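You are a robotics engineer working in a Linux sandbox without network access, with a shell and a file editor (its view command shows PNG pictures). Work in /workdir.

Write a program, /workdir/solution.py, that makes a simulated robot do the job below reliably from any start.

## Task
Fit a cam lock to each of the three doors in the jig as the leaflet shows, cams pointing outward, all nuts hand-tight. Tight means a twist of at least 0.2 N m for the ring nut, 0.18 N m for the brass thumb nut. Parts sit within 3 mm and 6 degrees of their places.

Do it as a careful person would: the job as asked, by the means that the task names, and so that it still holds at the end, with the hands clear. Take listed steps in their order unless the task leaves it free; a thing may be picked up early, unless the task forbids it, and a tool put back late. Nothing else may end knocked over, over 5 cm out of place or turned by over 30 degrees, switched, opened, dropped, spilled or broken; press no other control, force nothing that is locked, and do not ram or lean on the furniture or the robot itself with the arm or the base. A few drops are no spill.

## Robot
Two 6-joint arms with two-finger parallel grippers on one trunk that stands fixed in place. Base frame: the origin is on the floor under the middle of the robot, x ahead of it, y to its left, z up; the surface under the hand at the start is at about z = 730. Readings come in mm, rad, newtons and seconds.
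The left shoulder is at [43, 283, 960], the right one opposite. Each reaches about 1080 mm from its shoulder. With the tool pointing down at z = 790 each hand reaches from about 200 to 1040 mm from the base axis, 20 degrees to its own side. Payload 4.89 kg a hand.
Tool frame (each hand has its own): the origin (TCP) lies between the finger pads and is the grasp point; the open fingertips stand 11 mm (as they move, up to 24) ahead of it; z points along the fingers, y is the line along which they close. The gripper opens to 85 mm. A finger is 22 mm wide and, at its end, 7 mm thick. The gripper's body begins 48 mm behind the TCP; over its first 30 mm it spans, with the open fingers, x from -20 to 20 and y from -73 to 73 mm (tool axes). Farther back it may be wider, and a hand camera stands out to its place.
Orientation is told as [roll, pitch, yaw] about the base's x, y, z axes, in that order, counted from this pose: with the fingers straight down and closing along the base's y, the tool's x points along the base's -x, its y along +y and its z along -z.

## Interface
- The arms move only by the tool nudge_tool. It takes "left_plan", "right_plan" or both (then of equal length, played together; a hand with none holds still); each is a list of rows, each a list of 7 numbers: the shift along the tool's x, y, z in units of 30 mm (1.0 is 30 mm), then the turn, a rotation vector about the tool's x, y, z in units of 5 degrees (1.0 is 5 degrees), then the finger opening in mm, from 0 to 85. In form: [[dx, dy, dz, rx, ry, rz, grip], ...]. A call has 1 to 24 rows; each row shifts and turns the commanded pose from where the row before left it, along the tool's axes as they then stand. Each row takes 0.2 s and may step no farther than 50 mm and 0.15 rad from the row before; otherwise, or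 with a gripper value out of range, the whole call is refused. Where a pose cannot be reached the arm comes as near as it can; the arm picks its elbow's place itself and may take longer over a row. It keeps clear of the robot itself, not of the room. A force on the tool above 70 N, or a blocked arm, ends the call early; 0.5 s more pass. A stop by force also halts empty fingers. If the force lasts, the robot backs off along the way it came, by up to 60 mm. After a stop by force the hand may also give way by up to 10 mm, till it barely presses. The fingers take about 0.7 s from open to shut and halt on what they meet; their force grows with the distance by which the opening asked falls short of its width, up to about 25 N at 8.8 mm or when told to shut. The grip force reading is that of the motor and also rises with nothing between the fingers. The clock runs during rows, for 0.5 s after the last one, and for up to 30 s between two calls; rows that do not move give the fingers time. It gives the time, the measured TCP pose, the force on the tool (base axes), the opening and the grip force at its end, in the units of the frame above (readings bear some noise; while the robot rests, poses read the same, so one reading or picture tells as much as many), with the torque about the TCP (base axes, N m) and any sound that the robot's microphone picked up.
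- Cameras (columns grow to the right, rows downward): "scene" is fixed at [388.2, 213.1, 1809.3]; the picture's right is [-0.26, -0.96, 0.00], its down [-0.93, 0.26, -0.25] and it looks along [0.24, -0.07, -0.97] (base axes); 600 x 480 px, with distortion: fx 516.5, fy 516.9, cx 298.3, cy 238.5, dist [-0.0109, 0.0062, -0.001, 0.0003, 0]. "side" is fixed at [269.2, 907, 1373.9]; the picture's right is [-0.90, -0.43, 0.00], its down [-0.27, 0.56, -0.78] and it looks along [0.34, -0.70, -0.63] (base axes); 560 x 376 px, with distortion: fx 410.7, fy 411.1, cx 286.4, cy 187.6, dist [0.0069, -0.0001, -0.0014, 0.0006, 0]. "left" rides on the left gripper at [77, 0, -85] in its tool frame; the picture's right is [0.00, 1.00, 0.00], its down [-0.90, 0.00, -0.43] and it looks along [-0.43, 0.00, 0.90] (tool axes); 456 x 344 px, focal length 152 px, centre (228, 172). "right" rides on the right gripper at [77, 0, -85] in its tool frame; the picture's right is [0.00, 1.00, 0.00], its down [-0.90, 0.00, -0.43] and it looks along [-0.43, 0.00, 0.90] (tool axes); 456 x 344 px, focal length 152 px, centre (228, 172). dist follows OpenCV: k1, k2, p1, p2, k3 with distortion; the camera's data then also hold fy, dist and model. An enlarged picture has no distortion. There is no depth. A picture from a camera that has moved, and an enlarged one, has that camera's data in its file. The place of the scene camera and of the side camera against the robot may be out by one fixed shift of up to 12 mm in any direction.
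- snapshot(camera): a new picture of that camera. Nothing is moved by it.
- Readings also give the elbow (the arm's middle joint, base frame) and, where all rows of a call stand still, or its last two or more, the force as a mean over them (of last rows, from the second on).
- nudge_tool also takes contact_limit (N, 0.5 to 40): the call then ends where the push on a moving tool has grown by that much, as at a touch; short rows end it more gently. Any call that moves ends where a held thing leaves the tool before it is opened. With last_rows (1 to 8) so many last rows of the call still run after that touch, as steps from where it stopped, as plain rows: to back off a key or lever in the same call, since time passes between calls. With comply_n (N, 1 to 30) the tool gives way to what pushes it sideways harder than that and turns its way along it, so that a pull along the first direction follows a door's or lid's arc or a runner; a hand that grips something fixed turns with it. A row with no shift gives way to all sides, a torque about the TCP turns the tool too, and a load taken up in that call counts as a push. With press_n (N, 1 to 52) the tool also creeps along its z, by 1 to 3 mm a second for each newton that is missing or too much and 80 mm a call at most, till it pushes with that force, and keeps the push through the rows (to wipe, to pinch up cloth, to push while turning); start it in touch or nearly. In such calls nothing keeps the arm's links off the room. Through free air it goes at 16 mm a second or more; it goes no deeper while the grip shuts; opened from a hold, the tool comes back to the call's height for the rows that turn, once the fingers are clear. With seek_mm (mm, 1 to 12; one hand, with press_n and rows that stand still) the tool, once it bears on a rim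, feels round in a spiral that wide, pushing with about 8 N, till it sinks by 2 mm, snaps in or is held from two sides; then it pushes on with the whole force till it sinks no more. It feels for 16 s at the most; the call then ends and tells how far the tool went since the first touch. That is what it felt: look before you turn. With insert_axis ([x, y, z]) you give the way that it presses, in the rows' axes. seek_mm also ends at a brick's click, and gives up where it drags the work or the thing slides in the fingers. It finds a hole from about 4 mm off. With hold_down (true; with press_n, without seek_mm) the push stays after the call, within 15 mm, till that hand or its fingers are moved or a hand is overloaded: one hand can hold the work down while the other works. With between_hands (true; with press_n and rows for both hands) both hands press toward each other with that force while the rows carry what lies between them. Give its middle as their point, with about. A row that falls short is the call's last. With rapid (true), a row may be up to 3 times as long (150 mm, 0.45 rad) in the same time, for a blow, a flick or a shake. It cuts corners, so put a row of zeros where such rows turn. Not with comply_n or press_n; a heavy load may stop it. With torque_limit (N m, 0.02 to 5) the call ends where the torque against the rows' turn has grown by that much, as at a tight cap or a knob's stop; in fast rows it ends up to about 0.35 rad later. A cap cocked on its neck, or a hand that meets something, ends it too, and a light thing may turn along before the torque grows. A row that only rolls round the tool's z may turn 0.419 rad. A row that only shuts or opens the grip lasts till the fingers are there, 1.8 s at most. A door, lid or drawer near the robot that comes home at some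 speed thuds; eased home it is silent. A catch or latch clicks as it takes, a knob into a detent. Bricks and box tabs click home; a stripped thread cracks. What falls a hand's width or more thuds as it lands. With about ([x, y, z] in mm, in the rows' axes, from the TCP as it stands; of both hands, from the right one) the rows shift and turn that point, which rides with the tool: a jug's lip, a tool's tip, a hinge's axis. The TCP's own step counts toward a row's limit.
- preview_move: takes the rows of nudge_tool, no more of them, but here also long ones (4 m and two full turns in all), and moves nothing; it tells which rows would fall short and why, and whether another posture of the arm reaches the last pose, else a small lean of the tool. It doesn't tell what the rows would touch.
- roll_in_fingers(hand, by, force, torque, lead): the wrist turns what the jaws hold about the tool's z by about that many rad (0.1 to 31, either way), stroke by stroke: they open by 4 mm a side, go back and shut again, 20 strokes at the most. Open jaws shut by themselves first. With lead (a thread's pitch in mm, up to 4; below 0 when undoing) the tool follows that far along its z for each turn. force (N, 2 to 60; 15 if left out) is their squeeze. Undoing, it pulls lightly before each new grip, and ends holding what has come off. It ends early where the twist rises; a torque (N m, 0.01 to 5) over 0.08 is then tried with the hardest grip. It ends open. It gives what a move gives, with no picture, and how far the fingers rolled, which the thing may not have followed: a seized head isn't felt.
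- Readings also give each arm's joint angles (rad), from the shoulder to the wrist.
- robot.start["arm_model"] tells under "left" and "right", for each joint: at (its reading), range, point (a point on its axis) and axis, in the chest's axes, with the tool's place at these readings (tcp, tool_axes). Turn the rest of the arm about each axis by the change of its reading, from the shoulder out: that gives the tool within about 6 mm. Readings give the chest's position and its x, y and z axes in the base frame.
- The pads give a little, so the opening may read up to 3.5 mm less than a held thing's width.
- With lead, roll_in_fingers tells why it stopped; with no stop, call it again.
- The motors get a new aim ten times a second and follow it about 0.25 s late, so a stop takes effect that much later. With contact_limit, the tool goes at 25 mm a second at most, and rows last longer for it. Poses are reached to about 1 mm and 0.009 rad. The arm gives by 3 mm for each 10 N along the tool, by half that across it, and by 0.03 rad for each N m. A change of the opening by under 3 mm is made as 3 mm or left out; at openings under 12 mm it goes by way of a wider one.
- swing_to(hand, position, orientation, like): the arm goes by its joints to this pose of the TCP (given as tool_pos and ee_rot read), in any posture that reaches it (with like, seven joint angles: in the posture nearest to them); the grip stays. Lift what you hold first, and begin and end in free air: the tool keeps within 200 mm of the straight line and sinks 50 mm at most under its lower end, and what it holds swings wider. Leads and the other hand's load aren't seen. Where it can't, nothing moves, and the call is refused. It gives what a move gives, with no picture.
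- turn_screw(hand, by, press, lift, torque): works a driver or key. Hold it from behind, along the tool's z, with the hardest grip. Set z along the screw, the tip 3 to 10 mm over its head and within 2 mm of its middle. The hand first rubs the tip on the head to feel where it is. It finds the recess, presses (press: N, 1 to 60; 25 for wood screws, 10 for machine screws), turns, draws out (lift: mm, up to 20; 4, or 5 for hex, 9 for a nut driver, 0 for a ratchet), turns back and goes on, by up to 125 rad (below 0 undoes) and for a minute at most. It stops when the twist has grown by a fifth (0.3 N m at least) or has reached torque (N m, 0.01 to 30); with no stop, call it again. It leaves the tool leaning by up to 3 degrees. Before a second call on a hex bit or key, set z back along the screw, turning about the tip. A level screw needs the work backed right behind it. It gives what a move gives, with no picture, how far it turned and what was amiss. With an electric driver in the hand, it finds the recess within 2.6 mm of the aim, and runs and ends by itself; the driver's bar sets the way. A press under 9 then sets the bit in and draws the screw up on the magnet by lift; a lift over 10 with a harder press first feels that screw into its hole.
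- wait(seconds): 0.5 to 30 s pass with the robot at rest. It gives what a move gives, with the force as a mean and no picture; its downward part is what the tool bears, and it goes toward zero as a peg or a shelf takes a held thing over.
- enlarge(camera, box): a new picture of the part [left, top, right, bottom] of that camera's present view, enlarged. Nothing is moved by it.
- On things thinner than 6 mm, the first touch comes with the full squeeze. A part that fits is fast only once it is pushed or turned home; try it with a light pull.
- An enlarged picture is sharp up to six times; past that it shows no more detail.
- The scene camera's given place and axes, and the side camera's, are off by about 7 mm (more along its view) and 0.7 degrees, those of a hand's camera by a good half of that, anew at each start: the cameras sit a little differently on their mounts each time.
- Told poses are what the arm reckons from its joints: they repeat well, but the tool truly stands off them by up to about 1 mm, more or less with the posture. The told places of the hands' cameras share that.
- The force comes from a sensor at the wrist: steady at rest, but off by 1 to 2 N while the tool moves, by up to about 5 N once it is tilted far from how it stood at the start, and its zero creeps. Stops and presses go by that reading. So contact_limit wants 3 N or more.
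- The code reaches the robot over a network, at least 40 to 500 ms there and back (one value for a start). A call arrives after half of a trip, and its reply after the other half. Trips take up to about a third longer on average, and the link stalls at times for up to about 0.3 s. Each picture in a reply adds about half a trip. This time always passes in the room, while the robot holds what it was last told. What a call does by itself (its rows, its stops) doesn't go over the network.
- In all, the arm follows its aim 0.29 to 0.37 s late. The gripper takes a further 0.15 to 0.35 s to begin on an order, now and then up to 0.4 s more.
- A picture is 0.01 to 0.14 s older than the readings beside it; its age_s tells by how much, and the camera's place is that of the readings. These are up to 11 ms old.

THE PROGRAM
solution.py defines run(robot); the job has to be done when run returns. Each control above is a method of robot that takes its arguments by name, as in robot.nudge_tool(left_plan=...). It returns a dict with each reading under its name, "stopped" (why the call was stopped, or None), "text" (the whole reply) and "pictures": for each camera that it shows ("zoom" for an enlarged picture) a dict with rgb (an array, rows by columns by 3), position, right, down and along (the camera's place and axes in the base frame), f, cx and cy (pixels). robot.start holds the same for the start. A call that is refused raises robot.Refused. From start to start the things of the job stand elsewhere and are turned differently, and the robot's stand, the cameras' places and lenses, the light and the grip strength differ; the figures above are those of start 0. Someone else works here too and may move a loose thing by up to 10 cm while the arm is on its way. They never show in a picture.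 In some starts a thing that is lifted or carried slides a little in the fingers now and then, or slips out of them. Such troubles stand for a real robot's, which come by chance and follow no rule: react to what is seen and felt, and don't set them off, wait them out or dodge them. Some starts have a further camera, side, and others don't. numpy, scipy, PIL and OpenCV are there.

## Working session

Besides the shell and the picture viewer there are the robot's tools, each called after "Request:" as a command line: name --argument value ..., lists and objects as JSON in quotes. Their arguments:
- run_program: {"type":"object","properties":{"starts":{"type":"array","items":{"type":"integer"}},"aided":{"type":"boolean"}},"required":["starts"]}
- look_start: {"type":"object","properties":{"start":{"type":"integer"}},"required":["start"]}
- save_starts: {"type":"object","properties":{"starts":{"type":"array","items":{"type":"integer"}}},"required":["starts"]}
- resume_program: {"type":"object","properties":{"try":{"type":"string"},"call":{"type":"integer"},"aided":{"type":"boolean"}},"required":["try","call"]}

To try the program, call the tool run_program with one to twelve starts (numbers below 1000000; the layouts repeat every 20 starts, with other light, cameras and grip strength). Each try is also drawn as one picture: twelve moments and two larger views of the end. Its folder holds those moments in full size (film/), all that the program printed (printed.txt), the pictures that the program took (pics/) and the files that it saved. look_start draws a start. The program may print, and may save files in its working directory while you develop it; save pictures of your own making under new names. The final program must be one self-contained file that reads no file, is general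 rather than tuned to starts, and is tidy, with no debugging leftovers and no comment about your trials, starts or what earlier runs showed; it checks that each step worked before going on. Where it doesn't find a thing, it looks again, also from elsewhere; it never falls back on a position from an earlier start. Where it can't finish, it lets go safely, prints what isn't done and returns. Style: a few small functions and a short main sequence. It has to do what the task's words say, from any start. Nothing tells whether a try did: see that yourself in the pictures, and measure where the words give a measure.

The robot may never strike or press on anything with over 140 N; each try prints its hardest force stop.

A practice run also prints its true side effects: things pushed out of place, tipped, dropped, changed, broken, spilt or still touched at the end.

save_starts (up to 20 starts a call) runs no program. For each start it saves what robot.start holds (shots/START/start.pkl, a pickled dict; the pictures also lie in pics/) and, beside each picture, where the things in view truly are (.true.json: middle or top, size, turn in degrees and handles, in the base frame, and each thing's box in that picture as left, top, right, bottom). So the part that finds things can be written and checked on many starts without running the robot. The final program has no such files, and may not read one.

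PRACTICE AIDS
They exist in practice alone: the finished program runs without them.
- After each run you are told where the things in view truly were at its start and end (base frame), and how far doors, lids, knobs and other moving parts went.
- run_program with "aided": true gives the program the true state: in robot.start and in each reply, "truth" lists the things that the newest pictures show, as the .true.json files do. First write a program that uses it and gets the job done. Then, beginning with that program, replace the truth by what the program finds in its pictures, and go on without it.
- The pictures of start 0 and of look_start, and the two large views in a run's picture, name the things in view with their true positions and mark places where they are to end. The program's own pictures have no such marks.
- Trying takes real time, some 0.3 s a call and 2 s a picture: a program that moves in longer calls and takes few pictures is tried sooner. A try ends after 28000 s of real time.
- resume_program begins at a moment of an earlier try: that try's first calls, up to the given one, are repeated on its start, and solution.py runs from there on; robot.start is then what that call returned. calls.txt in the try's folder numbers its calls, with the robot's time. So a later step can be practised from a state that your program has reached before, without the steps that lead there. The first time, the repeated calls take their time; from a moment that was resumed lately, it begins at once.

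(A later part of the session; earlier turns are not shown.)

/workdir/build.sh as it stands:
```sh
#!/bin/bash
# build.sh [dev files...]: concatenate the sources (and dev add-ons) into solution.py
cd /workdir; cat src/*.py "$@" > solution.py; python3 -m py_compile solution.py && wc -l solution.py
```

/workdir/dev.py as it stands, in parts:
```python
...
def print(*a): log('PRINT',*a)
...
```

View /workdir/tmp/m.png

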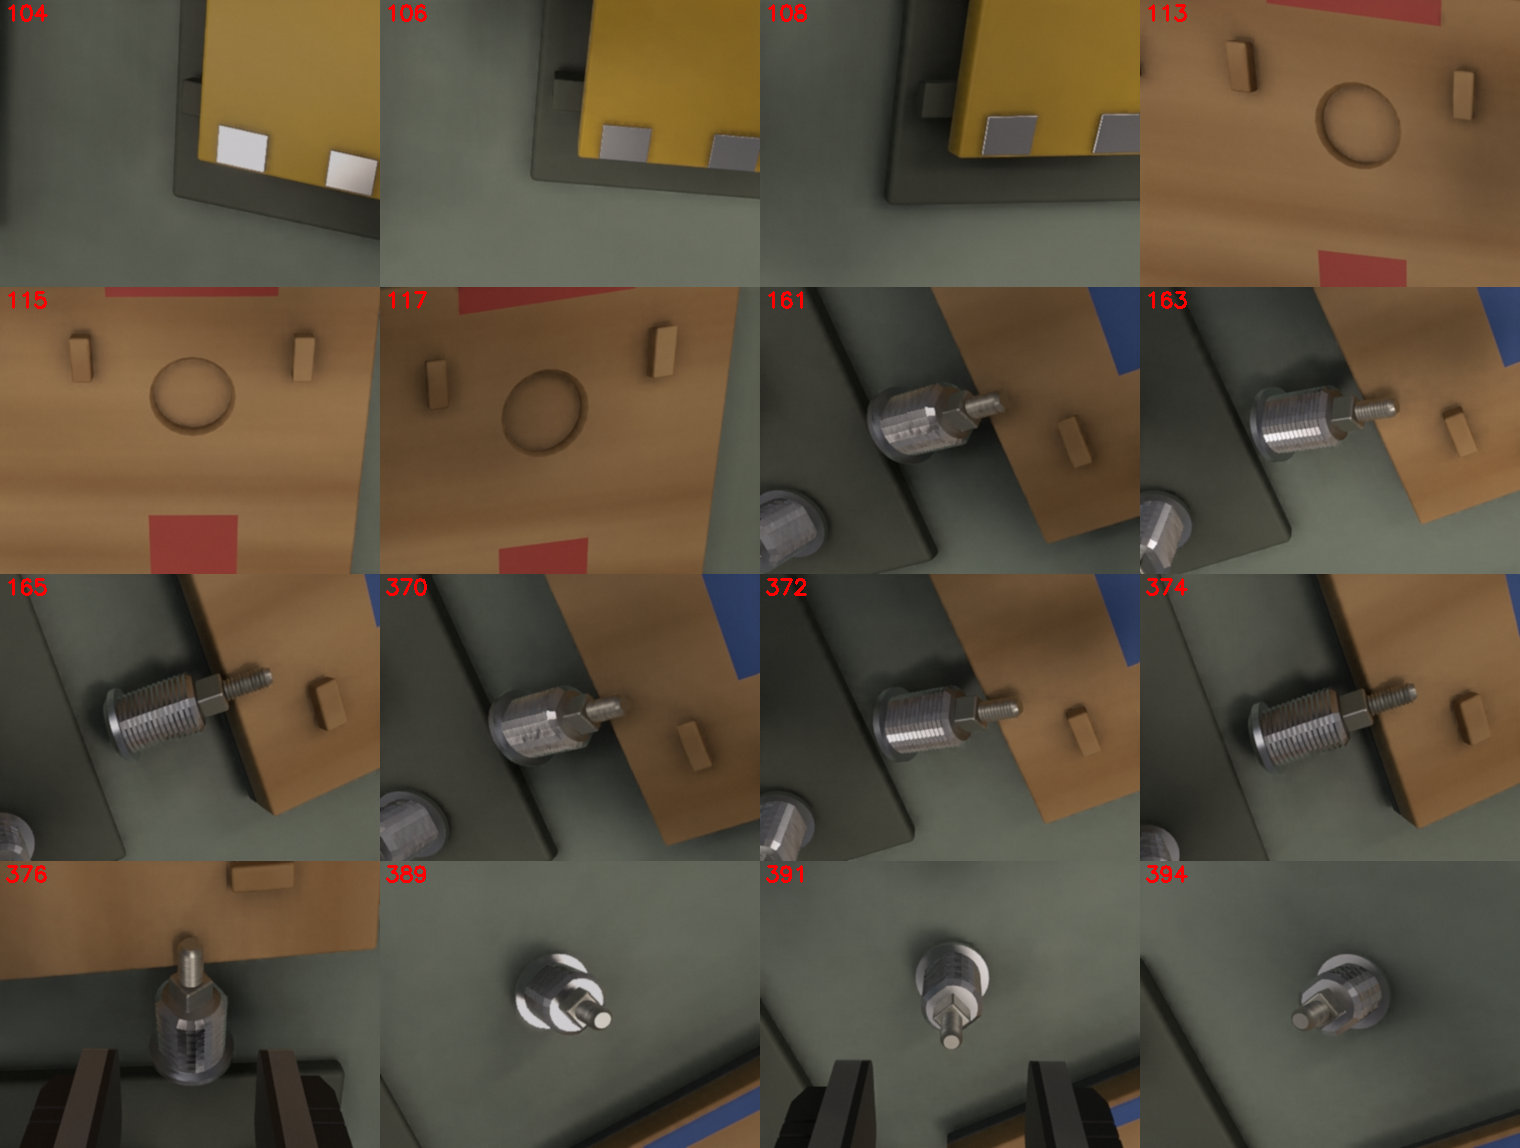

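```bash
cd /workdir && cp solution.py tmp/solution_033.py && cat > solution.py <<'E'
def run(robot):
    print(robot.start['text'])
    print(robot.start.get('stopped'))
    print(robot.start.get('arm_model', {}).keys())
E
```

```text
(no output)
```

Request:
resume_program --try "033_start213" --call 513

```text
start 213: the program ran to its end; ended at 765 s after 0 calls; force stops 0; side effects: none; picture: runs/034_start213/film.png
truly, at the start (base frame, mm): door jig middle [644.0, 214.0, 742.0], turned -86.0 degrees; lock barrel middle [707.0, -18.0, 760.0], turned -90.0 degrees; red pigeonhole door middle [572.0, 547.0, 752.0], turned -80.0 degrees; lock cam middle [646.0, -18.0, 749.0], turned -90.0 degrees; lock barrel middle [687.0, 50.0, 748.0], turned 16.0 degrees; yellow pigeonhole door middle [587.0, 460.0, 752.0], turned -80.0 degrees; lock cam middle [646.0, -80.0, 749.0], turned -90.0 degrees; lock barrel middle [641.0, -214.0, 738.0], turned -102.0 degrees; blue pigeonhole door middle [558.0, 634.0, 752.0], turned -80.0 degrees; lock cam middle [646.0, -142.0, 749.0], turned -90.0 degrees; ring nut middle [577.0, 9.0, 742.0], turned -15.0 degrees; brass thumb nut middle [509.0, -6.0, 744.0], turned -95.0 degrees; ring nut middle [577.0, -80.0, 742.0], turned -90.0 degrees; brass thumb nut middle [525.0, -94.0, 744.0], turned -55.0 degrees; ring nut middle [726.0, -112.0, 742.0], turned -114.0 degrees; brass thumb nut middle [508.0, -165.0, 744.0], turned 163.0 degrees
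truly, at the end (base frame, mm): door jig middle [644.0, 214.0, 742.0], turned -86.0 degrees; lock barrel middle [707.0, -18.0, 760.0], turned -90.0 degrees; red pigeonhole door middle [572.0, 547.0, 752.0], turned -80.0 degrees; lock cam middle [646.0, -18.0, 749.0], turned -90.0 degrees; lock barrel middle [602.0, 311.0, 768.0], turned 94.0 degrees; yellow pigeonhole door middle [587.0, 460.0, 752.0], turned -80.0 degrees; lock cam middle [646.0, -80.0, 749.0], turned -90.0 degrees; lock barrel middle [608.0, 211.0, 768.0], turned 93.0 degrees; blue pigeonhole door middle [558.0, 634.0, 752.0], turned -80.0 degrees; lock cam middle [646.0, -142.0, 749.0], turned -90.0 degrees; ring nut middle [577.0, 9.0, 742.0], turned -15.0 degrees; brass thumb nut middle [509.0, -6.0, 744.0], turned -95.0 degrees; ring nut middle [577.0, -80.0, 742.0], turned -90.0 degrees; brass thumb nut middle [525.0, -94.0, 744.0], turned -55.0 degrees; ring nut middle [726.0, -112.0, 742.0], turned -114.0 degrees; brass thumb nut middle [508.0, -165.0, 744.0], turned 163.0 degrees
clock: 764.9
left_tool_pos: [937.1, 575.9, 962.6]
left_ee_rot: [-0.007, 0.0, 2.416]
left_wrist_force: [0.1, -0.5, -0.4]
left_ft_torque: [0.07, -0.01, 0.02]
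left_gripper_width: 37.6
left_grasp_force: 0.0
left_joint angles: [-0.326, 1.255, 0.0, 0.026, 1.286, 1.574, 2.089]
left_elbow: [445.1, 542.9, 1092.0]
left hand out of reach, approached as far as the arm can: row 4 (row 4: joint 3 at its end (1 is at the shoulder); short by 39.0 mm and 0.0 rad)
right_tool_pos: [310.6, -389.5, 1200.4]
right_ee_rot: [-0.002, 0.0, -0.433]
right_wrist_force: [-0.1, -0.5, 0.0]
right_ft_torque: [0.06, -0.01, 0.0]
right_gripper_width: 85.2
right_grasp_force: 0.1
right_joint angles: [-0.435, -0.634, 0.0, 1.84, 1.206, 1.573, -0.003]
right_elbow: [-165.2, -307.8, 1302.8]
left joints allow a turn about the tool's z of: [5.061, -0.873]
chest position: [0.0, -0.1, 960.1]
chest axes: [[1.0, 0.0, 0.0], [0.0, 1.0, 0.0], [0.0, 0.0, 1.0]]
None
dict_keys(['left', 'right'])
```

```bash
cd /workdir && ./build.sh && cmp solution.py tmp/solution_033.py && echo same; rm -rf src_033; cp -r src src_033; cat src/g_grasp.py
```

```text
1602 solution.py
same


# ---------------------------------------------------------------- picking up and putting down

APPROACH = shift(z=-35)     # from where the hand goes straight for a part


@dataclass
class Grasp:
    """A tool pose on a part, and the opening with which the fingers come to it."""
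    tool: np.ndarray        # in the frame of the part
    opening: int


def grip_pose(kind, lean, aside=0.):
    """The tool pose, in the frame of a part, with the fingers leaning against its axis and moved aside."""
    sine, cosine = np.sin(lean * DEG), np.cos(lean * DEG)
    beyond, height = 3 * sine, kind.tips + 11 * abs(sine)
    if abs(lean) > 120:     # from its foot's side
        beyond, height = 8 * sine, 2 * kind.shape.middle[2] - height
    tips = frame((0, beyond, height), np.array([0, sine, -cosine]), np.array([0, cosine, sine]))
    return tips @ shift(np.copysign(aside, lean), 0, -fingertip(kind.width))


def plan_grasp(bench, arm, part, period, leans, asides=(0,), suits=lambda held: True):
    """The easiest of these grasps that touches nothing else, or None."""
    kind, choices = part.kind, []
    for spin, lean, aside in itertools.product(level(range(0, 360, period)), leans, asides):
        grip = spin @ grip_pose(kind, lean, aside)
        tool = part.pose @ grip
        slant = np.pi - tilt(tool)
        if slant < 54 * DEG and arm.reaches(tool) and arm.reaches(tool @ APPROACH) and suits(inverse(grip)):
            cost = 2 * slant + abs(lean) / 60 + aside / 3 + 6 * abs(tool[2, 1]) + abs(arm.roll(tool)) / 3
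            choices += [(cost + .7 * slack + (spare < 12) + (margin < 4), margin,
                         Grasp(grip @ shift(z=-slack), kind.width + spare))
                        for slack, spare, margin in itertools.product(range(4), (12, 7), (4, 1))]
    reliefs = {margin: bench.relief(margin, without=part) for margin in (4, 1)}
    for _, margin, grasp in sorted(choices, key=lambda choice: choice[0]):
        way_in = (part.pose @ grasp.tool @ shift(z=-back) for back in (0, 8, 17, 26, 35))
        if all(reliefs[margin].clearance(arm.body(pose, grasp.opening, kind.width)) > .7 for pose in way_in):
            return grasp
    return None


def pick_up(bench, arm, part, grasp, views):
    """Go to the part, see that it is still there, and grip it."""
    kind, others = part.kind, bench.hiding(part)
    arm.grip = grasp.opening
    bench.travel(arm, part.pose @ grasp.tool @ APPROACH)
    view = arm.camera.look(part.middle, kind.shape.radius + 12)
    part.pose = refine(kind.shape, views + [view], part.pose, (1, 1, 1, .02, .02, .02), CLOSE, others)
    if support(kind.shape, [view], part.pose, others) < .6 * kind.near:
        raise Failed(f'the {kind.name} is no longer where it was')
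    goal = part.pose @ grasp.tool
    arm.settle(goal @ APPROACH, .5)
    arm.move(goal, step=4, contact_limit=6)
    if distance(arm.tool[:3, 3], goal[:3, 3]) > 3:
        raise Failed(f'something is in the way of the {kind.name}')
    missed = (inverse(arm.tool) @ goal)[:3, 3]
    arm.set_grip(0)
    if not -2.6 < arm.width - kind.width < 3:
        arm.set_grip(grasp.opening)
        raise Failed(f'the fingers did not close on the {kind.name}')
    bench.loose.remove(part)
    arm.part, arm.held = part, shift(missed[0], 0, missed[2]) @ inverse(grasp.tool)


def check_hold(arm):
    """See that the part is still in the fingers as it was gripped, and just how it sits there."""
    kind, expected = arm.part.kind, arm.tool @ arm.held
    if arm.width < kind.width - 3:
        raise Failed(f'the {kind.name} slipped out of the fingers')
    middle = apply(expected, kind.shape.middle)
    views = [arm.camera.look(middle, kind.shape.radius + 12)]
    pose, backing = best_fit(kind.shape, views, [expected], spread=(.5, .3, .5, .003, .02, .003),
                             reaches=CLOSE, axes=arm.tool)
    pivot = frame(middle, arm.tool[:3, 2], arm.tool[:3, 0])
    slides = [pivot @ turn(y=tip * DEG) @ shift(x, 0, z) @ inverse(pivot) @ expected
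              for x, z, tip in itertools.product((-3, 0, 3), (0, 3, 6), (-12, 0, 12))]
    slid, more = best_fit(kind.shape, views, slides, spread=(3, .3, 3, .003, .15, .003),
                          reaches=(2, 1, .7, .4), axes=arm.tool)
    if more > 1.3 * backing:
        arm.held = inverse(arm.tool) @ slid
        raise Failed(f'the {kind.name} has slid in the fingers')
    arm.held = inverse(arm.tool) @ pose


def let_go(arm, opening):
    """Open the fingers and draw them back."""
    arm.part = None
    arm.set_grip(opening)
    arm.go(arm.tool @ APPROACH)


def free_places(bench, near):
    """Points on the bare bench that both arms reach with ease, nearest first."""
    relief = bench.relief(48)
    places = [np.array([x, y, bench.table]) for x in range(400, 720, 20) for y in range(-300, 320, 20)]
    places = [place for place in places if relief.at(place) < bench.table + 1
              and all(arm.stretch(arm.hand(place + 60 * UP)) < 735 for arm in bench.arms)]
    return sorted(places, key=lambda place: distance(place, near))


def release_poses(kind, held, lying):
    """The tool poses, over a point of the bench, in which to let go of a part that is held so."""
    def resting(ways):
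        return [shift(z=-apply(way, kind.shape.points)[:, 2].min()) @ way @ inverse(held) for way in ways]
    if lying:
        ways = [side @ turn(y=-98 * DEG) @ spin
                for side in level(range(0, 360, 30)) for spin in level(range(0, 360, 6))]
        return [pose for pose in resting(ways) if tilt(pose) > 108 * DEG]
    lean, closing = np.pi - tilt(held), inverse(held)[:3, 1]
    tip = np.clip(lean - 36 * DEG, 0, 0 if kind in (BARREL, DOOR) else 60 * DEG)    # a flat part settles on its foot
    tips = [turn(*closing * angle) for angle in ((tip, -tip) if lean < 155 * DEG else (np.pi,))]
    poses = resting(level(range(0, 360, 20)) @ max(tips, key=lambda way: tilt(way @ inverse(held))))
    return [shift(z=max(9 - apply(pose, PALM)[:, 2].min(), 0)) @ pose for pose in poses]


def put_down(bench, arm):
    """Set the held part on the bare bench: upright if the grasp allows it, else so that the next grasp does."""
    part, relief, opening = arm.part, bench.relief(8), arm.part.kind.width + 14
    lying = part.kind is BARREL and tilt(arm.held) < 110 * DEG
    rests = release_poses(part.kind, arm.held, lying)

    def possible(goal):
        placed, tools = goal @ arm.held, [goal]
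        if lying:       # the next grasp, also if the barrel rolls a little
            tools += [frame(apply(placed, 30 * UP) + 20 * UP, apply(turn(z=angle), -.7 * placed[:3, 2]) - UP, -UP)
                      for angle in (-.4, 0, .4)]
        return (all(arm.reaches(pose) for tool in tools for pose in (tool, shift(z=90) @ tool, tool @ APPROACH))
                and relief.clearance(apply(placed, part.kind.shape.points)) > -4
                and all(relief.clearance(arm.body(pose, opening, part.kind.width)) > -4
                        for tool in tools for pose in (tool, tool @ APPROACH)))

    def bother(goal):
        return (np.linalg.norm(rotation_vector(inverse(arm.tool) @ goal)) + abs(arm.roll(goal)) / 2 - 20 * tilt(goal)
                + 2 * abs(arm.wrist(goal[:3, 3], goal[:3, 2])[2] @ goal[:3, 2]))
    goals = (goal for place in free_places(bench, arm.tool[:3, 3])
             for goal in sorted((shift(*place) @ rest for rest in rests), key=bother) if possible(goal))
    goal = next(goals, None)
    if goal is None:
        raise Failed(f'there is no room for the {part.kind.name}')
    bench.travel(arm, shift(z=16) @ goal)
    arm.move(shift(z=-min(apply(goal, PALM)[:, 2].min() - bench.table - 9, 8)) @ goal, step=2, contact_limit=4)
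    part.pose = arm.tool @ arm.held
    part.pose[2, 3] -= max(part.middle[2] - bench.table - part.kind.shape.middle[2], 0)
    bench.loose.append(part)
    let_go(arm, opening)


def escapes(bench, part):
    """The directions and lengths by which a part can slide; first those that end where it has most room."""
    points, choices = part.points[::7], []
    bare, *roomy = (bench.relief(margin, without=part) for margin in (0, 6, 12, 24))
    for length, way in itertools.product(range(25, 140, 10), map(heading, np.arange(0, 360, 10) * DEG)):
        moved = points + np.outer(np.arange(0, length + 1, 5), way)[:, None]
        if moved[-1, :, 0].min() > 380 and np.mean(moved[..., 2] < bare.at(moved) - 2, 1).max() < .06:
            hemmed = np.mean([np.clip(relief.at(moved[-1]) - moved[-1, :, 2], 0, 15) for relief in roomy])
            choices.append((hemmed + length / 1000, way, length))
    return [choice[1:] for choice in sorted(choices, key=lambda choice: choice[0])]


def plan_shove(bench, arm, part):
    """The poses between which shut fingers can push a part to where it has room, and its shift; or None."""
    around, others, centre = bench.relief(2), bench.relief(2, without=part), part.points.mean(0)
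    for (way, length), aside in itertools.product(escapes(bench, part), (0, -4, 4, -8, 8)):
        line = frame(centre, -UP, way) @ shift(y=aside)
        along, across, down = apply(inverse(line), part.points).T
        met = along[(abs(across) < 7) & (down < 0)].min(initial=0)
        track = np.outer(np.linspace(along.min() - 15, met + length - 9, length // 8 + 3), way)
        poses = line @ shift(z=-fingertip(0)) @ level(range(0, 360, 90))
        for pose in sorted(poses, key=lambda pose: abs(arm.roll(pose))):
            body = arm.body(pose, 0, 0)
            lift = 2 - min(around.clearance(body + track[0]), *(others.clearance(body + step) for step in track))
            ends = [shift(*step + lift * UP) @ pose for step in track[[0, -1]]]
            if lift < -down.min() - 6 and all(arm.reaches(end) and arm.reaches(end @ APPROACH) for end in ends):
                return *ends, way * length
    return None


def shove(bench, arm, part, start, end, slide):
    """Push a part along the bench with shut fingers."""
    bench.use(arm)
    arm.grip = 0.
    bench.travel(arm, start @ APPROACH)
    arm.settle(start @ APPROACH, .5)
    arm.move(start, step=4, contact_limit=5)
    if distance(arm.tool[:3, 3], start[:3, 3]) < 3:
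        arm.move(end, step=4, contact_limit=8)
        part.pose = shift(*slide + (arm.tool - end)[:3, 3]) @ part.pose
        arm.move(shift(*-3 * unit(slide)) @ arm.tool)
    arm.go(arm.tool @ APPROACH)
    arm.set_grip(40)
```

```bash
cd /workdir && cat src/h_nuts.py dev.py x4.py build.sh rep.sh
```

```text
# ---------------------------------------------------------------- nuts

@dataclass
class Thread:
    """A nut's thread, and how the nut is tightened."""
    pitch: float
    length: float       # from where the nut takes to its seat
    torque: float       # to which it is tightened; the ring nut has to hold the barrel against the thumb nut's
    stiffness: float    # N m for each degree of tightening
    press: dict         # the push that keeps the barrel from turning with the nut


THREADS = {RING: Thread(1.5, 9, .42, .035, {'press_n': 15}), THUMB: Thread(1., 6, .26, .014, {})}
BARREL_LEAD = 2 * DEG       # tightening the nuts takes the barrel a little way clockwise


def twist(arm):
    return float(arm.read('ft_torque')[2])


def regrip(arm, kind, centre, roll):
    """Open the fingers, turn by whole flats to just over this roll and shut them at centre. Gives the idle twist."""
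    arm.set_grip(kind.width + 12)
    arm.spin((roll - arm.roll(arm.tool)) // -(kind.period * DEG) * -kind.period * DEG)
    arm.go(frame(centre, -UP, arm.tool[:3, 0]))
    idle = twist(arm)
    arm.set_grip(0)
    if not -3 < arm.width - kind.width < 4.5:
        raise Failed(f'the fingers did not close on the {kind.name}')
    return idle


def run_down(arm, kind, end, left):
    """Turn the gripped nut, stroke by stroke, down what is left of its thread. On its seat the TCP is at end."""
    thread = THREADS[kind]
    for _ in range(11):
        before = arm.roll(arm.tool)
        stopped = arm.spin(160 * DEG - before, .23, press_n=4, torque_limit=.08)
        left -= thread.pitch * (arm.roll(arm.tool) - before) / (2 * np.pi)
        if stopped and left < 2:
            return
        regrip(arm, kind, end + max(left, 0) * UP, -165 * DEG)
    raise Failed(f'the {kind.name} does not take')


def barrel_error(bench, arm, station):
    """By how much the barrel in the gripped ring nut stands anticlockwise of its place."""
    seat, ring = (bench.seat(kind, station) for kind in (BARREL, RING))
    barrel = bench.fitted[station][BARREL]
    views = [arm.camera.look(apply(seat, 30 * UP), 20)]
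    others = bench.hiding(barrel) + RING.shape.planes(frame(ring[:3, 3], UP, arm.tool[:3, 1]))
    guesses = [frame(barrel.pose[:3, 3], UP, seat[:3, 0]) @ spin for spin in level(range(-24, 25, 8))]
    pose, _ = best_fit(BARREL.shape, views, guesses, others, spread=(1, 1, .3, .003, .003, .1))
    barrel.pose = pose @ turn(z=square_turn(views[0], pose))
    return wrap(yaw(barrel.pose) - yaw(seat), np.pi)


def straighten_barrel(bench, arm, station):
    """Loosen the gripped ring nut, which then takes the barrel along, and turn the barrel straight."""
    arm.spin(-28 * DEG, .1, rest=2)
    for _ in range(5):
        error = barrel_error(bench, arm, station) - BARREL_LEAD
        if abs(error) < 1.2 * DEG:
            break
        arm.spin(error, .1, rest=2)


def tighten(arm, kind, idle):
    """Tighten the gripped nut in small steps, to its torque or nearly so if the fingers begin to give."""
    thread = THREADS[kind]
    arm.play([], rest=3, **thread.press)
    for _ in range(22):
        share = (twist(arm) - idle) / thread.torque
        if share > (.8 if arm.width > kind.width + .7 else 1):
            return
        arm.spin(np.clip((1.05 - share) * thread.torque / thread.stiffness, 1.5, 7) * DEG, **thread.press)
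    raise Failed(f'the {kind.name} does not get tight')


def screw_down(bench, arm, station):
    """Screw the gripped nut hand-tight, with the barrel straight."""
    kind, arm.part = arm.part.kind, None
    seat = bench.seat(kind, station)
    end = np.r_[arm.tool[:2, 3], seat[2, 3] + kind.tips + fingertip(kind.width)]
    run_down(arm, kind, end, min(height_over(arm, seat), THREADS[kind].length))
    for leeway in (2.5, 3, 3.5, 4, 4.5):
        idle = regrip(arm, kind, end, -70 * DEG)
        if kind is RING:
            straighten_barrel(bench, arm, station)
        tighten(arm, kind, idle)
        arm.set_grip(kind.width + 12)
        arm.move(shift(z=5) @ arm.tool)
        if kind is THUMB or abs(barrel_error(bench, arm, station) - DEG) < leeway * DEG:
            return
    raise Failed('the barrel does not stay straight')

# ======== DEV ========
import pickle, time, traceback, os, sys, builtins
def print(*a): log('PRINT',*a)
np.set_printoptions(precision=2,suppress=True,linewidth=220)
OUT=open('out.txt','w'); CALLS=[0]; CLOCK=[0]; TRUTH={}; VIEWS=[]; G={}
def log(*a):
    builtins.print('%d %.0f'%(CALLS[0],CLOCK[0]),*[round(float(x),2) if isinstance(x,(float,np.floating)) else x for x in a],file=OUT,flush=True)
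def pp(T): return '%s t%.1f y%.1f'%(T[:3,3].round(1),tilt(T)/DEG,yaw(T)/DEG)
def extra(r): return [l for l in r['text'].split('\n') if l.strip() and not l.startswith(('left_','right_','chest','clock','left joints','right joints'))]
class Spy:
    def __init__(s,robot): s._r=robot; s.start=robot.start; s.Refused=robot.Refused
    def __getattr__(s,name):
        f=getattr(s._r,name)
        def g(**kw):
            CALLS[0]+=1; r=f(**kw); CLOCK[0]=r.get('clock',CLOCK[0])
            if r.get('truth'): TRUTH['last']=r['truth']
            x=[l.replace("the force on the tool changed by as much as was asked; the commanded pose now lies on the row's line, as far along as the tool got",'CONTACT') for l in extra(r)]
            if name not in('enlarge','snapshot') and (x or name!='nudge_tool'): log('  >',name,{k:v for k,v in kw.items() if 'plan' not in k},x)
            return r
        return g
def truth_near(kind,P):
    name={'lock barrel':'barrel','door':'pigeon'}.get(kind.name,kind.name)
    T=[t for t in TRUTH.get('last',[]) if name in t['name']]
    if not T: return None
    t=min(T,key=lambda t:distance(t['centre'],P)); return 'true d%s y%s t%s'%((np.array(t['centre'])-P).round(1),t['yaw'],t['tilt'])
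def ppp(p): return '%s %s t%.1f y%.1f | %s'%(p.kind.name,p.middle.round(1),tilt(p.pose)/DEG,yaw(p.pose)/DEG,truth_near(p.kind,p.middle))
def state(arm): return '%s F%s T%s w%.1f/%.0f'%(arm.tool[:3,3],arm.read('wrist_force'),arm.read('ft_torque'),arm.width,arm.read('grasp_force'))
KINDS={k.name:k for k in (BARREL,DOOR,RING,CAM,THUMB)}
def pk(p): return p and (p.kind.name,p.pose,p.hue)
def upk(t): return t and Part(KINDS[t[0]],t[1],t[2])
def save_state(b,name):
    pickle.dump(dict(jig=b.jig,hues=b.hues,table=b.table,fixtures=b.fixtures,working=b.working and b.working.side,call=CALLS[0],start=G['start'],
        loose=[pk(p) for p in b.loose],fitted=[[pk(p) for p in st.values()] for st in b.fitted],arms=[(a.reply,a.grip,pk(a.part),a.held) for a in b.arms],
        cams=[(c.fix,c.mounts) for c in [b.scene]+[a.camera for a in b.arms]]),open('state_%d.pkl'%CALLS[0],'wb'))
    log('STATE',name)
def begin(robot,path=None):
    robot=Spy(robot); d=path and pickle.load(open(path,'rb'))
    if d: robot.start=d['start']
    G['start']={k:v for k,v in robot.start.items() if k!='truth'}; b=G['bench']=Bench(robot)
    if d:
        b.jig,b.hues,b.table,b.fixtures=d['jig'],d['hues'],d['table'],d['fixtures']; CALLS[0]=d['call']
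        b.working={a.side:a for a in b.arms}.get(d['working']); b.loose=[upk(t) for t in d['loose']]
        b.fitted=[{KINDS[t[0]]:upk(t) for t in st} for st in d['fitted']]
        for a,(r,g,p,h) in zip(b.arms,d['arms']): a.reply,a.grip,a.part,a.held=r,g,upk(p),h
        for c,(f,m) in zip([b.scene]+[a.camera for a in b.arms],d['cams']): c.fix,c.mounts=f,m
    return b
def after(owner,name,note):
    f=getattr(owner,name) if owner else globals()[name]
    def g(*a,**k):
        r=f(*a,**k); note(r,*a,**k); return r
    setattr(owner,name,g) if owner else globals().__setitem__(name,g)
def _look(v,cam,point,radius):
    pickle.dump(dict(call=CALLS[0],cam=cam.name,told=v.told,fix=cam.fix,f=v.f,centre=v.centre,blinds=v.blinds,point=point,tool=cam.carrier,
        png=cv2.imencode('.png',v.rgb)[1],by=sys._getframe(2).f_code.co_name,truth=TRUTH.get('last')),VIEWFILE); VIEWFILE.flush()
VIEWFILE=open('views.pkl','wb'); after(Camera,'look',_look)
after(None,'best_fit',lambda r,*a,**k:G.setdefault('fits',[]).append(round(float(r[1]),2)))
def fits(n=3): f=G.get('fits',[])[-n:]; G['fits']=[]; return f
after(None,'locate',lambda r,kind,*a,**k:log('locate',ppp(r) if r else kind.name+' NONE',fits(1)))
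after(None,'plan_grasp',lambda r,b,arm,part,*a,**k:log('plan',arm.side,r and 'open %d lean %.0f slant %.0f roll %.0f tip %s'%(r.opening,180-tilt(r.tool)/DEG,180-tilt(part.pose@r.tool)/DEG,arm.roll(part.pose@r.tool)/DEG,apply(r.tool,[0,0,fingertip(part.kind.width)]).round(1))))
after(None,'pick_up',lambda r,b,arm,*a:(log('picked',state(arm)),G.__setitem__('held',arm.held)))
after(None,'check_hold',lambda r,arm:log('hold',apply(arm.held,arm.part.kind.shape.middle)-apply(G.get('held',arm.held),arm.part.kind.shape.middle),rotation_vector(arm.held@inverse(G.get('held',arm.held)))/DEG,fits(2),'w',arm.width))
after(None,'put_down',lambda r,b,arm:log('put down',ppp(b.loose[-1])))
after(None,'sight_seat',lambda r,b,arm,st:log('seat',*['%s y%.1f'%((T-b.seat(arm.part.kind,st))[:3,3],wrap(yaw(T)-yaw(b.jig))/DEG) for T in r],fits(1)))
after(None,'mount',lambda r,b,arm,st:log('mounted, gap',height_over(arm,b.seat(arm.part.kind,st)),state(arm)))
def _survey(r,b,*a):
    TRUTH['last']=b.robot.snapshot(camera='scene').get('truth') or []
    bad=[]
    for p in b.loose:
        T=[t for t in TRUTH['last'] if {'lock barrel':'barrel','door':'pigeon'}.get(p.kind.name,p.kind.name) in t['name']]
        if T and min(distance(t['centre'][:2],p.middle[:2]) for t in T)>6: bad.append(ppp(p))
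    log('survey',len(b.loose),'missing',[k.name for k in b.missing()],'bad',bad)
after(Bench,'survey',_survey)
def stack(b,st,cam):
    T=b.robot.snapshot(camera=cam).get('truth') or []
    jig=[t for t in T if 'jig' in t['name']]; y0=jig[0]['yaw'] if jig else yaw(b.jig)/DEG
    P=b.seat(BARREL,st)[:3,3]
    T={t['name'].split()[-1] if 'nut' not in t['name'] else t['name'].split()[0]:t for t in T if distance(t['centre'][:2],P[:2])<45}
    return ' '.join('%s z%.0f y%.0f%s'%(k,t['centre'][2],wrap(t['yaw']-y0,180 if k=='barrel' else 360),' t%d'%t['tilt'] if t['tilt'] else '') for k,t in T.items() if k!='jig')
def _spin(r,arm,angle,*a,**k):
    if arm.grip==0: log('spin %.0f'%(angle/DEG),'z%.1f'%arm.tool[2,3],'F',arm.read('wrist_force'),'T%.2f w%.1f'%(twist(arm),arm.width))
after(Arm,'spin',_spin)
after(None,'barrel_error',lambda r,b,arm,st:log('barrel err',r/DEG,fits(1),truth_near(BARREL,b.fitted[st][BARREL].middle),'jig %.1f'%(yaw(b.jig)/DEG)))
after(None,'tighten',lambda r,arm,kind,idle:log('TIGHT',kind.name,twist(arm)-idle,arm.width,arm.read('grasp_force')))
after(Bench,'get_bearings',lambda r,b:(G.__setitem__('bench',b),save_state(b,'bearings')))
_fit=fit
def fit(b,kind,st,begun):
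    log('=====',kind.name,st,begun and 'begun'); _fit(b,kind,st,begun); log('DONE',kind.name,st,stack(b,st,b.working.side)); save_state(b,'done')
after(None,'plan_shove',lambda r,b,arm,part:log('shove plan',arm.side,r and [pp(x) for x in r[:2]]))
after(None,'shove',lambda r,b,arm,part,*a:log('shoved',ppp(part)))
_run=run
def run(robot):
    G['start']={k:v for k,v in robot.start.items() if k!='truth'}
    try:
        _run(Spy(robot))
        for st in range(3 if 'bench' in G else 0): log('END',st,stack(G['bench'],st,'scene'))
    except Exception: log(traceback.format_exc())
#!/bin/bash
# build.sh [dev files...]: concatenate the sources (and dev add-ons) into solution.py
cd /workdir; cat src/*.py "$@" > solution.py; python3 -m py_compile solution.py && wc -l solution.py
#!/bin/bash
# rep.sh RUN : the notable lines of each try
for d in /workdir/runs/$1*; do echo "== $(basename $d) $(tail -1 $d/calls.txt | cut -d' ' -f1-2)"; awk '/=====/{h=$4" "$5" "$6; next} /PRINT|Error|Trace|survey.*(missing \[.+\] |bad \[.+\])|thud|crack|blocked|out of reach/{print "["h"]", $0}' $d/out.txt | sed 's/; the commanded.*//; s/PRINT //; s/Trying again: //; s/(.* hand): //' | cut -c1-${2:-130} | head -${3:-12}
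grep END $d/out.txt | python3 -c "
import sys,re
print('  END',' | '.join(' '.join(m[0][0]+m[1][1:]+('' if m[0] in('ring','brass') else '/'+m[2])+m[3].strip() for m in sorted(re.findall(r'(\w+) z(\d+) y(\S+)( t\d+)?',l))) for l in sys.stdin))"; done
```

```bash
cd /workdir && cat src/c_vision.py; cat off.py t24.py vw.py
```

```text
class View:
    """A picture, its edges and the camera that took it."""

    OPPONENT = np.array([[.33, .34, .33], [1., -1., 0.], [-.5, -.5, 1.]], np.float32)

    def __init__(self, picture, camera):
        self.camera, self.told, self.rgb = camera, camera.told(picture), picture['rgb']
        self.f, self.centre = picture['f'], np.array([picture['cx'], picture['cy']]) - .5
        self.blinds = camera.arm.blinds() if camera.arm else []
        down, right = np.gradient(blur(self.rgb @ self.OPPONENT.T, 1.1), axis=(0, 1))
        self.edges = ((right + 1j * down) ** 2).sum(2).astype(np.complex64)     # edge directions, doubled
        self.floor = max(4 * np.median(np.sqrt(np.abs(self.edges))), 1.)

    @property
    def pose(self):
        return self.told @ self.camera.fix

    def pixels(self, seen):
        return seen[..., :2] / seen[..., 2:] * self.f + self.centre

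    def project(self, points):
        return self.pixels(apply(inverse(self.pose), points))

    def ray(self, pixels):
        flat = (np.asarray(pixels) - self.centre) / self.f
        return unit(np.concatenate([flat, np.ones_like(flat[..., :1])], -1) @ self.pose[:3, :3].T)

    def on_plane(self, pixels, z):
        eye, ray = self.pose[:3, 3], self.ray(pixels)
        return eye + ray * (z - eye[2]) / ray[..., 2:]

    def scale(self, point):
        """mm per pixel at the point."""
        return apply(inverse(self.pose), point)[2] / self.f

    def inside(self, pixels, margin=3):
        return ((pixels > margin) & (pixels < np.array(self.rgb.shape[1::-1]) - margin)).all(-1)

    def outline(self, shape, seen, shown):
        """Pixels and edge normals (complex) of the shown points of a shape at the pose seen by the camera."""
        points = apply(seen, shape.points[shown])
        pixels = self.pixels(points)
        along = (self.pixels(points + shape.tangents[shown] @ seen[:3, :3].T * .1) - pixels) @ [1, 1j]
        length = np.abs(along) + 1e-9
        return pixels, 1j * along / length, shape.lengths[shown] * length * points[:, 2] / self.f * 10

    def match(self, shape, seen, reach, others=()):
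        """For each visible point of the shape, the picture's edge that suits it best within reach."""
        pose = self.pose @ seen
        shown = np.flatnonzero(shape.visible(inverse(seen)[:3, 3]))
        for planes in (*self.blinds, *others):
            shown = shown[~hidden(apply(pose, shape.points[shown]), self.pose[:3, 3], planes)]
        pixels, normals, lengths = self.outline(shape, seen, shown)
        keep = self.inside(pixels)
        shown, pixels, normals, lengths = shown[keep], pixels[keep], normals[keep], lengths[keep]
        scale = apply(seen, shape.points[shown])[:, 2] / self.f
        reach = max(reach * self.f / apply(seen, shape.middle)[2], 1.5)
        offsets = np.linspace(-reach - 1, reach + 1, 2 * int(reach + 2) + 1)
        line = (pixels @ [1, 1j])[:, None] + normals[:, None] * offsets
        edges = ndimage.map_coordinates(self.edges, [line.imag, line.real], order=1, mode='nearest')
        agree = (edges * normals[:, None].conj() ** 2).real
        size = np.sqrt(np.maximum(agree, 0))
        before, at, after = size[:, :-2], size[:, 1:-1], size[:, 2:]
        merit = at / (at + self.floor) * (agree / (np.abs(edges) + 1e-6))[:, 1:-1] ** 4 * (at >= before) * (at >= after)
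        bend = np.maximum(4 * at - 2 * before - 2 * after, 1e-6)
        peak = offsets[1:-1] + np.diff(offsets)[0] * (after - before) / bend
        near = np.exp(-(peak / reach) ** 2)
        best = np.arange(len(shown)), (merit * near * (at + 1e-6) ** .15).argmax(1)
        normals = np.c_[normals.real, normals.imag]
        return Match(shape.points[shown], pixels + normals * peak[best][:, None] * (merit[best] > 0)[:, None],
                     normals * scale[:, None], lengths, merit[best], (merit * near)[best])

    def erase(self, points):
        """Blank out the edges of a thing that is known."""
        mask = np.zeros(self.edges.shape, np.uint8)
        cv2.fillConvexPoly(mask, cv2.convexHull(np.rint(self.project(points)).astype(np.int32)), 1)
        self.edges[ndimage.binary_dilation(mask, iterations=3)] = 0

    def sharp_edges(self, least=0.):
        size = np.sqrt(np.abs(self.edges))
        sharp = np.maximum(size - .7 * blur(size, 2.5) - least * self.floor, 0)
        return sharp / (sharp + self.floor / 2), np.angle(self.edges)

    def responses(self, scale, cell):
        """Maps of how well the picture shows a sharp edge in each of 12 directions, a cell to the pixel."""
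        strength, angle = self.sharp_edges()
        maps = []
        for k in range(12):
            answer = blur(strength * np.exp(4 * (np.cos(angle - k * np.pi / 6) - 1)), .7 * cell / scale)
            answer = cv2.resize(answer, None, fx=scale / cell, fy=scale / cell, interpolation=cv2.INTER_AREA)
            maps.append(answer - .7 * blur(answer, 3))
        return np.array(maps)

    def crowding(self, point):
        """A map of where edges of many directions crowd together, as on a small part near the point."""
        (strength, angle), scale = self.sharp_edges(.25), self.scale(point)
        every, *one_way = (blur(strength * share, 7 / scale) for share in (1, np.cos(angle), np.sin(angle)))
        return (every - np.hypot(*one_way)) / scale

    def spots(self, point):
        """The places at the point's height where a small part may lie."""
        crowd = self.crowding(point)
        peaks = np.argwhere((crowd == ndimage.maximum_filter(crowd, int(16 / self.scale(point)))) & (crowd > .17))
        return self.on_plane(peaks[:, ::-1], point[2])

    def colours(self):
        """Hue in degrees, saturation and brightness of each pixel."""
        return cv2.split(cv2.cvtColor(blur(self.rgb, .7) / 255, cv2.COLOR_RGB2HSV))

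    def colours_at(self, point, radius):
        rows, columns = np.indices(self.rgb.shape[:2])
        near = distance(np.dstack([columns, rows]), self.project(point)) < radius / self.scale(point)
        return [channel[near] for channel in self.colours]

    def blobs(self, hue, within, saturation, z):
        """Area and middle of each patch of a colour, taken to lie at the height z."""
        hues, saturations, _ = self.colours
        mask = (np.abs(wrap(hues - hue, 360)) < within) & (saturations > saturation)
        _, _, stats, middles = cv2.connectedComponentsWithStats(ndimage.binary_opening(mask).astype(np.uint8))
        points = self.on_plane(middles[1:], z)
        return [(area * self.scale(point) ** 2, point) for area, point in zip(stats[1:, 4], points)]


@dataclass
class Match:
    """Points of a shape, each with the edge in a picture that suits it and how well it does."""
    points: np.ndarray
    pixels: np.ndarray
    normals: np.ndarray
    lengths: np.ndarray
    merit: np.ndarray
    support: np.ndarray


# ---------------------------------------------------------------- shapes and their poses in pictures

CLOSE = (1, .7, .5, .4)         # how far from a shape's edges those of a picture are sought, round by round
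NEAR = (2, 1.5, *CLOSE)


def hidden(points, eye, planes):
    """Which points a convex solid, given by its planes, hides from the eye."""
    height = points @ planes[:, :3].T + planes[:, 3] + .05
    rate = (eye - points) @ planes[:, :3].T
    cross = -height / np.where(np.abs(rate) < 1e-9, 1e-9, rate)
    enter = np.where(rate < -1e-9, cross, 0).max(1, initial=0)
    return enter < np.where(rate >= -1e-9, cross, 1).min(1, initial=1)


def sphere(count):
    """Points spread evenly over the unit sphere."""
    z = (2 * np.arange(count) + 1) / count - 1
    angle = np.arange(count) * np.pi * (3 - 5 ** .5)
    return np.c_[np.sqrt(1 - z * z) * np.cos(angle), np.sqrt(1 - z * z) * np.sin(angle), z]


def disc(radius, z, sides=32, flat=np.inf):
    """The corners of a level polygon, cut off at x = -flat and flat."""
    angle = (np.arange(sides) + .5) * 2 * np.pi / sides
    return np.c_[np.clip(radius * np.cos(angle), -flat, flat), radius * np.sin(angle), np.full(sides, z)]


def oblong(width, length, z, x=0., y=0.):
    return np.array([[x + a * width / 2, y + b * length / 2, z] for a, b in ((-1, -1), (1, -1), (1, 1), (-1, 1))])


def rounded(width, length, height, radius, y=0.):
    """The corners of a block with rounded edges."""
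    ball = np.vstack([disc(radius * np.cos(a) + .001, radius * np.sin(a), 12) for a in np.linspace(-90, 90, 7) * DEG])
    return [corner + ball for z in (radius, height - radius)
            for corner in oblong(width - 2 * radius, length - 2 * radius, z, y=y)]


class Shape:
    """Points on the edges of a thing made of convex solids, with closed lines on its top or bottom faces."""

    EYES = sphere(400)

    def __init__(self, solids, tops=(), bottoms=(), spacing=1.):
        edges, self.solids, self.corners, self.cache = [], [], [np.vstack(solid) for solid in solids], {}
        for corners in self.corners:
            hull = ConvexHull(corners)
            self.solids.append(np.unique(hull.equations.round(6), axis=0))
            for face, k in itertools.product(range(len(hull.simplices)), range(3)):
                normals = hull.equations[[face, hull.neighbors[face, k]], :3]
                if face < hull.neighbors[face, k] and normals[0] @ normals[1] < .9999:
                    edges.append((*corners[np.delete(hull.simplices[face], k)], *normals, normals[0] @ normals[1] < .8))
        for lines, normal in ((tops, UP), (bottoms, -UP)):
            edges += [(a, b, normal, normal, True) for line in lines for a, b in zip(line, np.roll(line, 1, 0))]
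        rows = []
        for a, b, left, right, crease in edges:
            count = int(np.ceil(distance(a, b) / spacing))
            rows += [(a + (b - a) * (k + .5) / count, unit(b - a), distance(a, b) / count, left, right, crease)
                     for k in range(count)]
        self.points, self.tangents, self.lengths, self.left, self.right, self.crease = map(np.array, zip(*rows))
        self.middle = (self.points.min(0) + self.points.max(0)) / 2
        self.radius = distance(self.points, self.middle).max()

    def visible(self, eye):
        left, right = (((eye - self.points) * normals).sum(1) > 0 for normals in (self.left, self.right))
        shown = np.where(self.crease, left | right, left ^ right)
        for planes in self.solids:
            shown[shown] = ~hidden(self.points[shown], eye, planes)
        return shown

    def roughly_visible(self, eye):
        k = (self.EYES @ (eye - self.middle)).argmax()
        if k not in self.cache:
            self.cache[k] = np.flatnonzero(self.visible(self.middle + self.EYES[k] * 1000))
        return self.cache[k]

    def planes(self, pose):
        return [planes @ inverse(pose) for planes in self.solids]


def search(shape, views, turns, centre, extent, cell=1., count=6):
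    """The best few poses of a shape among these turns, with its middle within extent of centre."""
    places = np.array(list(itertools.product(*[np.arange(-e, e + .01, cell) for e in extent]))) + centre
    poses = [shift(*centre) @ rotation @ shift(*-shape.middle) for rotation in turns]
    total = np.zeros((len(turns), len(places)), np.float32)
    for view in views:
        scale = view.scale(centre)
        offsets = np.rint((view.project(places) - view.project(centre)) * scale / cell).astype(int)
        low, span = offsets.min(0), np.ptp(offsets, axis=0) + 1
        pad = int(np.abs(offsets).max()) + 2
        maps = np.pad(view.responses(scale, cell), ((0, 0), (pad, pad), (pad, pad)))
        windows = np.lib.stride_tricks.sliding_window_view(maps, span[::-1], axis=(1, 2))
        camera = inverse(view.pose)
        for row, pose in zip(total, poses):
            seen = camera @ pose
            pixels, normals, lengths = view.outline(shape, seen, shape.roughly_visible(-seen[:3, 3] @ seen[:3, :3]))
            keep = view.inside(pixels)
            x, y = (np.rint((pixels[keep] + .5) * scale / cell - .5).astype(int) + pad + low).T
            direction = np.rint(np.angle(normals[keep]) * 12 / np.pi).astype(int) % 12
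            _, same, counts = np.unique(np.ravel_multi_index((direction, y, x), maps.shape), False, True, True)
            weights = np.minimum(lengths[keep], cell / counts[same])        # edges that coincide count once
            answer = np.tensordot(weights.astype(np.float32), windows[direction, y, x], 1)
            row += answer[tuple((offsets - low).T[::-1])] / np.sqrt(weights.sum() + lengths[~keep].sum())
    found = []
    for k in np.argsort(-total.max(1)):
        pose = shift(*places[total[k].argmax()] - centre) @ poses[k]
        if all(pose[:3, 2] @ other[:3, 2] < .97 or distance(pose[:3, 3], other[:3, 3]) > 3 * cell for other in found):
            found.append(pose)
        if len(found) == count:
            break
    return found


def align(shape, views, seen, spread, reaches, others=()):
    """The numbers x, expected within spread of zero, at which the poses seen(x) lay the shape on the views' edges."""
    x, spread = np.zeros(len(spread)), np.array(spread, float)
    for reach in reaches:
        matches = [view.match(shape, pose, reach, others) for view, pose in zip(views, seen(x))]
        weight = np.concatenate([match.lengths * match.merit for match in matches]) / .6 ** 2

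        def misfit(x):
            return np.concatenate([((view.pixels(apply(pose, match.points)) - match.pixels) * match.normals).sum(1)
                                   for view, pose, match in zip(views, seen(x), matches)])
        errors = misfit(x)
        slopes = np.array([(misfit(x + step) - errors) / 1e-4 for step in np.eye(len(x)) * 1e-4]).T
        change = np.zeros(len(x))
        for _ in range(4):
            trust = weight / (1 + ((errors + slopes @ change) / (reach / 3)) ** 2)
            change = -np.linalg.solve(slopes.T * trust @ slopes + np.diag(spread ** -2),
                                      slopes.T * trust @ errors + x / spread ** 2)
        x += change
    return x


def refine(shape, views, pose, spread=(4, 4, 4, .2, .2, .3), reaches=NEAR, others=(), axes=None):
    """The pose near this one that suits the views best. spread: likely shifts and turns, in axes or else its own."""
    axes = pose if axes is None else axes
    pivot = frame(apply(pose, shape.middle), axes[:3, 2], axes[:3, 0])
    cameras, rest = [inverse(view.pose) for view in views], inverse(pivot) @ pose

    def moved(x):
        return pivot @ shift(*x[:3]) @ turn(*x[3:]) @ rest
    return moved(align(shape, views, lambda x: cameras @ moved(x), spread, reaches, others))


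def support(shape, views, pose, others=(), reach=.4):
    """The share of the shape's visible edges that the views bear out."""
    matches = [view.match(shape, inverse(view.pose) @ pose, reach, others) for view in views]
    return sum(match.lengths @ match.support for match in matches) / (sum(match.lengths.sum() for match in matches) + 5)
from vw import *
import os
os.chdir('/workdir/tmp'); _p=print
exec(open('/workdir/dev.py').read().replace("def print(*a): log('PRINT',*a)","")); OUT=sys.stdout; os.chdir('/workdir')
class Dummy: start=None; Refused=Exception
def offline(path): return begin(Dummy,glob.glob('/workdir/runs/'+path)[0])
def relief_im(b,c,r=150,m=1):
    h=b.relief(m).heights; i,j=(c[:2]-Relief.CORNER).astype(int)
    return cv2.resize(cv2.applyColorMap(np.clip((h[i-r:i+r,j-r:j+r][::-1,::-1]-b.table)*3,0,255).astype(np.uint8),cv2.COLORMAP_TURBO)[...,::-1],None,fx=2,fy=2,interpolation=0)
# offline survey (scene pass only) on saved scan views
from vw import *
import os,io
os.chdir('/workdir/tmp')
SRC=open('/workdir/dev.py').read()
exec(SRC[SRC.index('KINDS='):SRC.index('def save_state')]); os.chdir('/workdir')
NAME={'lock barrel':'barrel','door':'pigeon'}
class FC:
    def __init__(s,v): s.v=v
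    def look(s,p,r): return s.v
def groups(E):
    G=[];last=-9
    for e in E:
        if e['by']=='scan' and e['cam']=='scene':
            if e['call']>last+1: G.append([])
            G[-1].append(e); last=e['call']
    return G
def bench_at(d,call):
    S=sorted((int(f.split('_')[-1][:-4]),f) for f in glob.glob(d+'/state_*.pkl'))
    if not S: return None
    prev=[f for c,f in S if c<=call]; st=pickle.load(open(prev[-1] if prev else S[0][1],'rb'))
    b=Bench.__new__(Bench); b.jig,b.hues,b.table=st['jig'],st['hues'],st['table']; b.fixtures=st['fixtures'] if prev else st['fixtures'][:101]
    b.loose=[upk(t) for t in st['loose'] if t[0]=='door']; b.fitted=[{KINDS[t[0]]:upk(t) for t in s} for s in st['fitted']]; b.refuted=[]; b.awkward=[]; b.arms=[Arm(type('R',(),dict(start=st['start'])),s) for s in ('right','left')]
    return b
def true_of(G):
    T={}
    for e in G:
        for t in e['truth'] or []: T[(t['name'],tuple(t['centre']))]=t
    return list(T.values())
def is_true(p,T):
    return any(NAME.get(p.kind.name,p.kind.name) in t['name'] and distance(t['centre'][:2],p.middle[:2])<12 for t in T)
def what(p,T):
    t=min(T,key=lambda t:distance(t['centre'][:2],p.middle[:2])); return '%s@%.0f'%(t['name'],distance(t['centre'][:2],p.middle[:2]))
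if __name__=='__main__':
  for d in sorted(glob.glob('runs/02[239]_*'))[int(sys.argv[1])::2]:
    E=load_views(d+'/views.pkl'); seen=set()
    for G in groups(E):
        b=bench_at(d,G[0]['call'])
        if b is None: continue
        T=true_of(G); key=tuple(sorted((t['name'],tuple(t['centre'])) for t in T if t['centre'][1]<0))
        if key in seen: continue
        seen.add(key); t0=time.time(); D=[]; n=0
        for e in G:
            if set(b.missing())-{DOOR}: D+=b.scan(FC(mk(e)),e['point']); n+=1
        bad=['%s %s t%.0f=%s'%(p.kind.name,p.middle[:2].round(),tilt(p.pose)/DEG,what(p,T)) for p in b.loose if p.kind is not DOOR and not is_true(p,T)]
        miss=[k for k in b.missing() if k is not DOOR]
        D=[(c,p) for c,p in sorted(D,key=lambda f:-f[0]) if p.kind in miss and all(distance(p.middle,o.middle)>=18 for o in b.parts())]
        print(d[5:],G[0]['call'],'tiles %d/%d %.0fs'%(n,len(G),time.time()-t0),'BAD',bad,'miss',[k.name for k in miss],['%s%.2f%s'%(p.kind.name[0],c,'*' if is_true(p,T) else '') for c,p in D[:8]],flush=True)
    del E
from vt import *
def load_views(d):
    out=[]
    with open(glob.glob(f'/workdir/runs/{d}*/views.pkl')[0] if '/' not in d else d,'rb') as f:
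        while True:
            try: out.append(pickle.load(f))
            except EOFError: return out
def mk(e):
    c=Cam(e['cam']); c.fix=e['fix']; T=e['told']
    v=View(dict(rgb=cv2.imdecode(e['png'],1),f=e['f'],cx=e['centre'][0]+.5,cy=e['centre'][1]+.5,position=T[:3,3],along=T[:3,2],right=T[:3,0]),c)
    v.blinds=e['blinds']; v.P=e['point']; v.e=e; return v
def between(E,a,b): return [mk(e) for e in E if a<=e['call']<=b]
```

Request:
save_starts --starts '[213]'

```text
shots/213: start.pkl, pics/000_scene.true.json, pics/000_right.true.json, pics/000_left.true.json, pics/000_side.true.json
```

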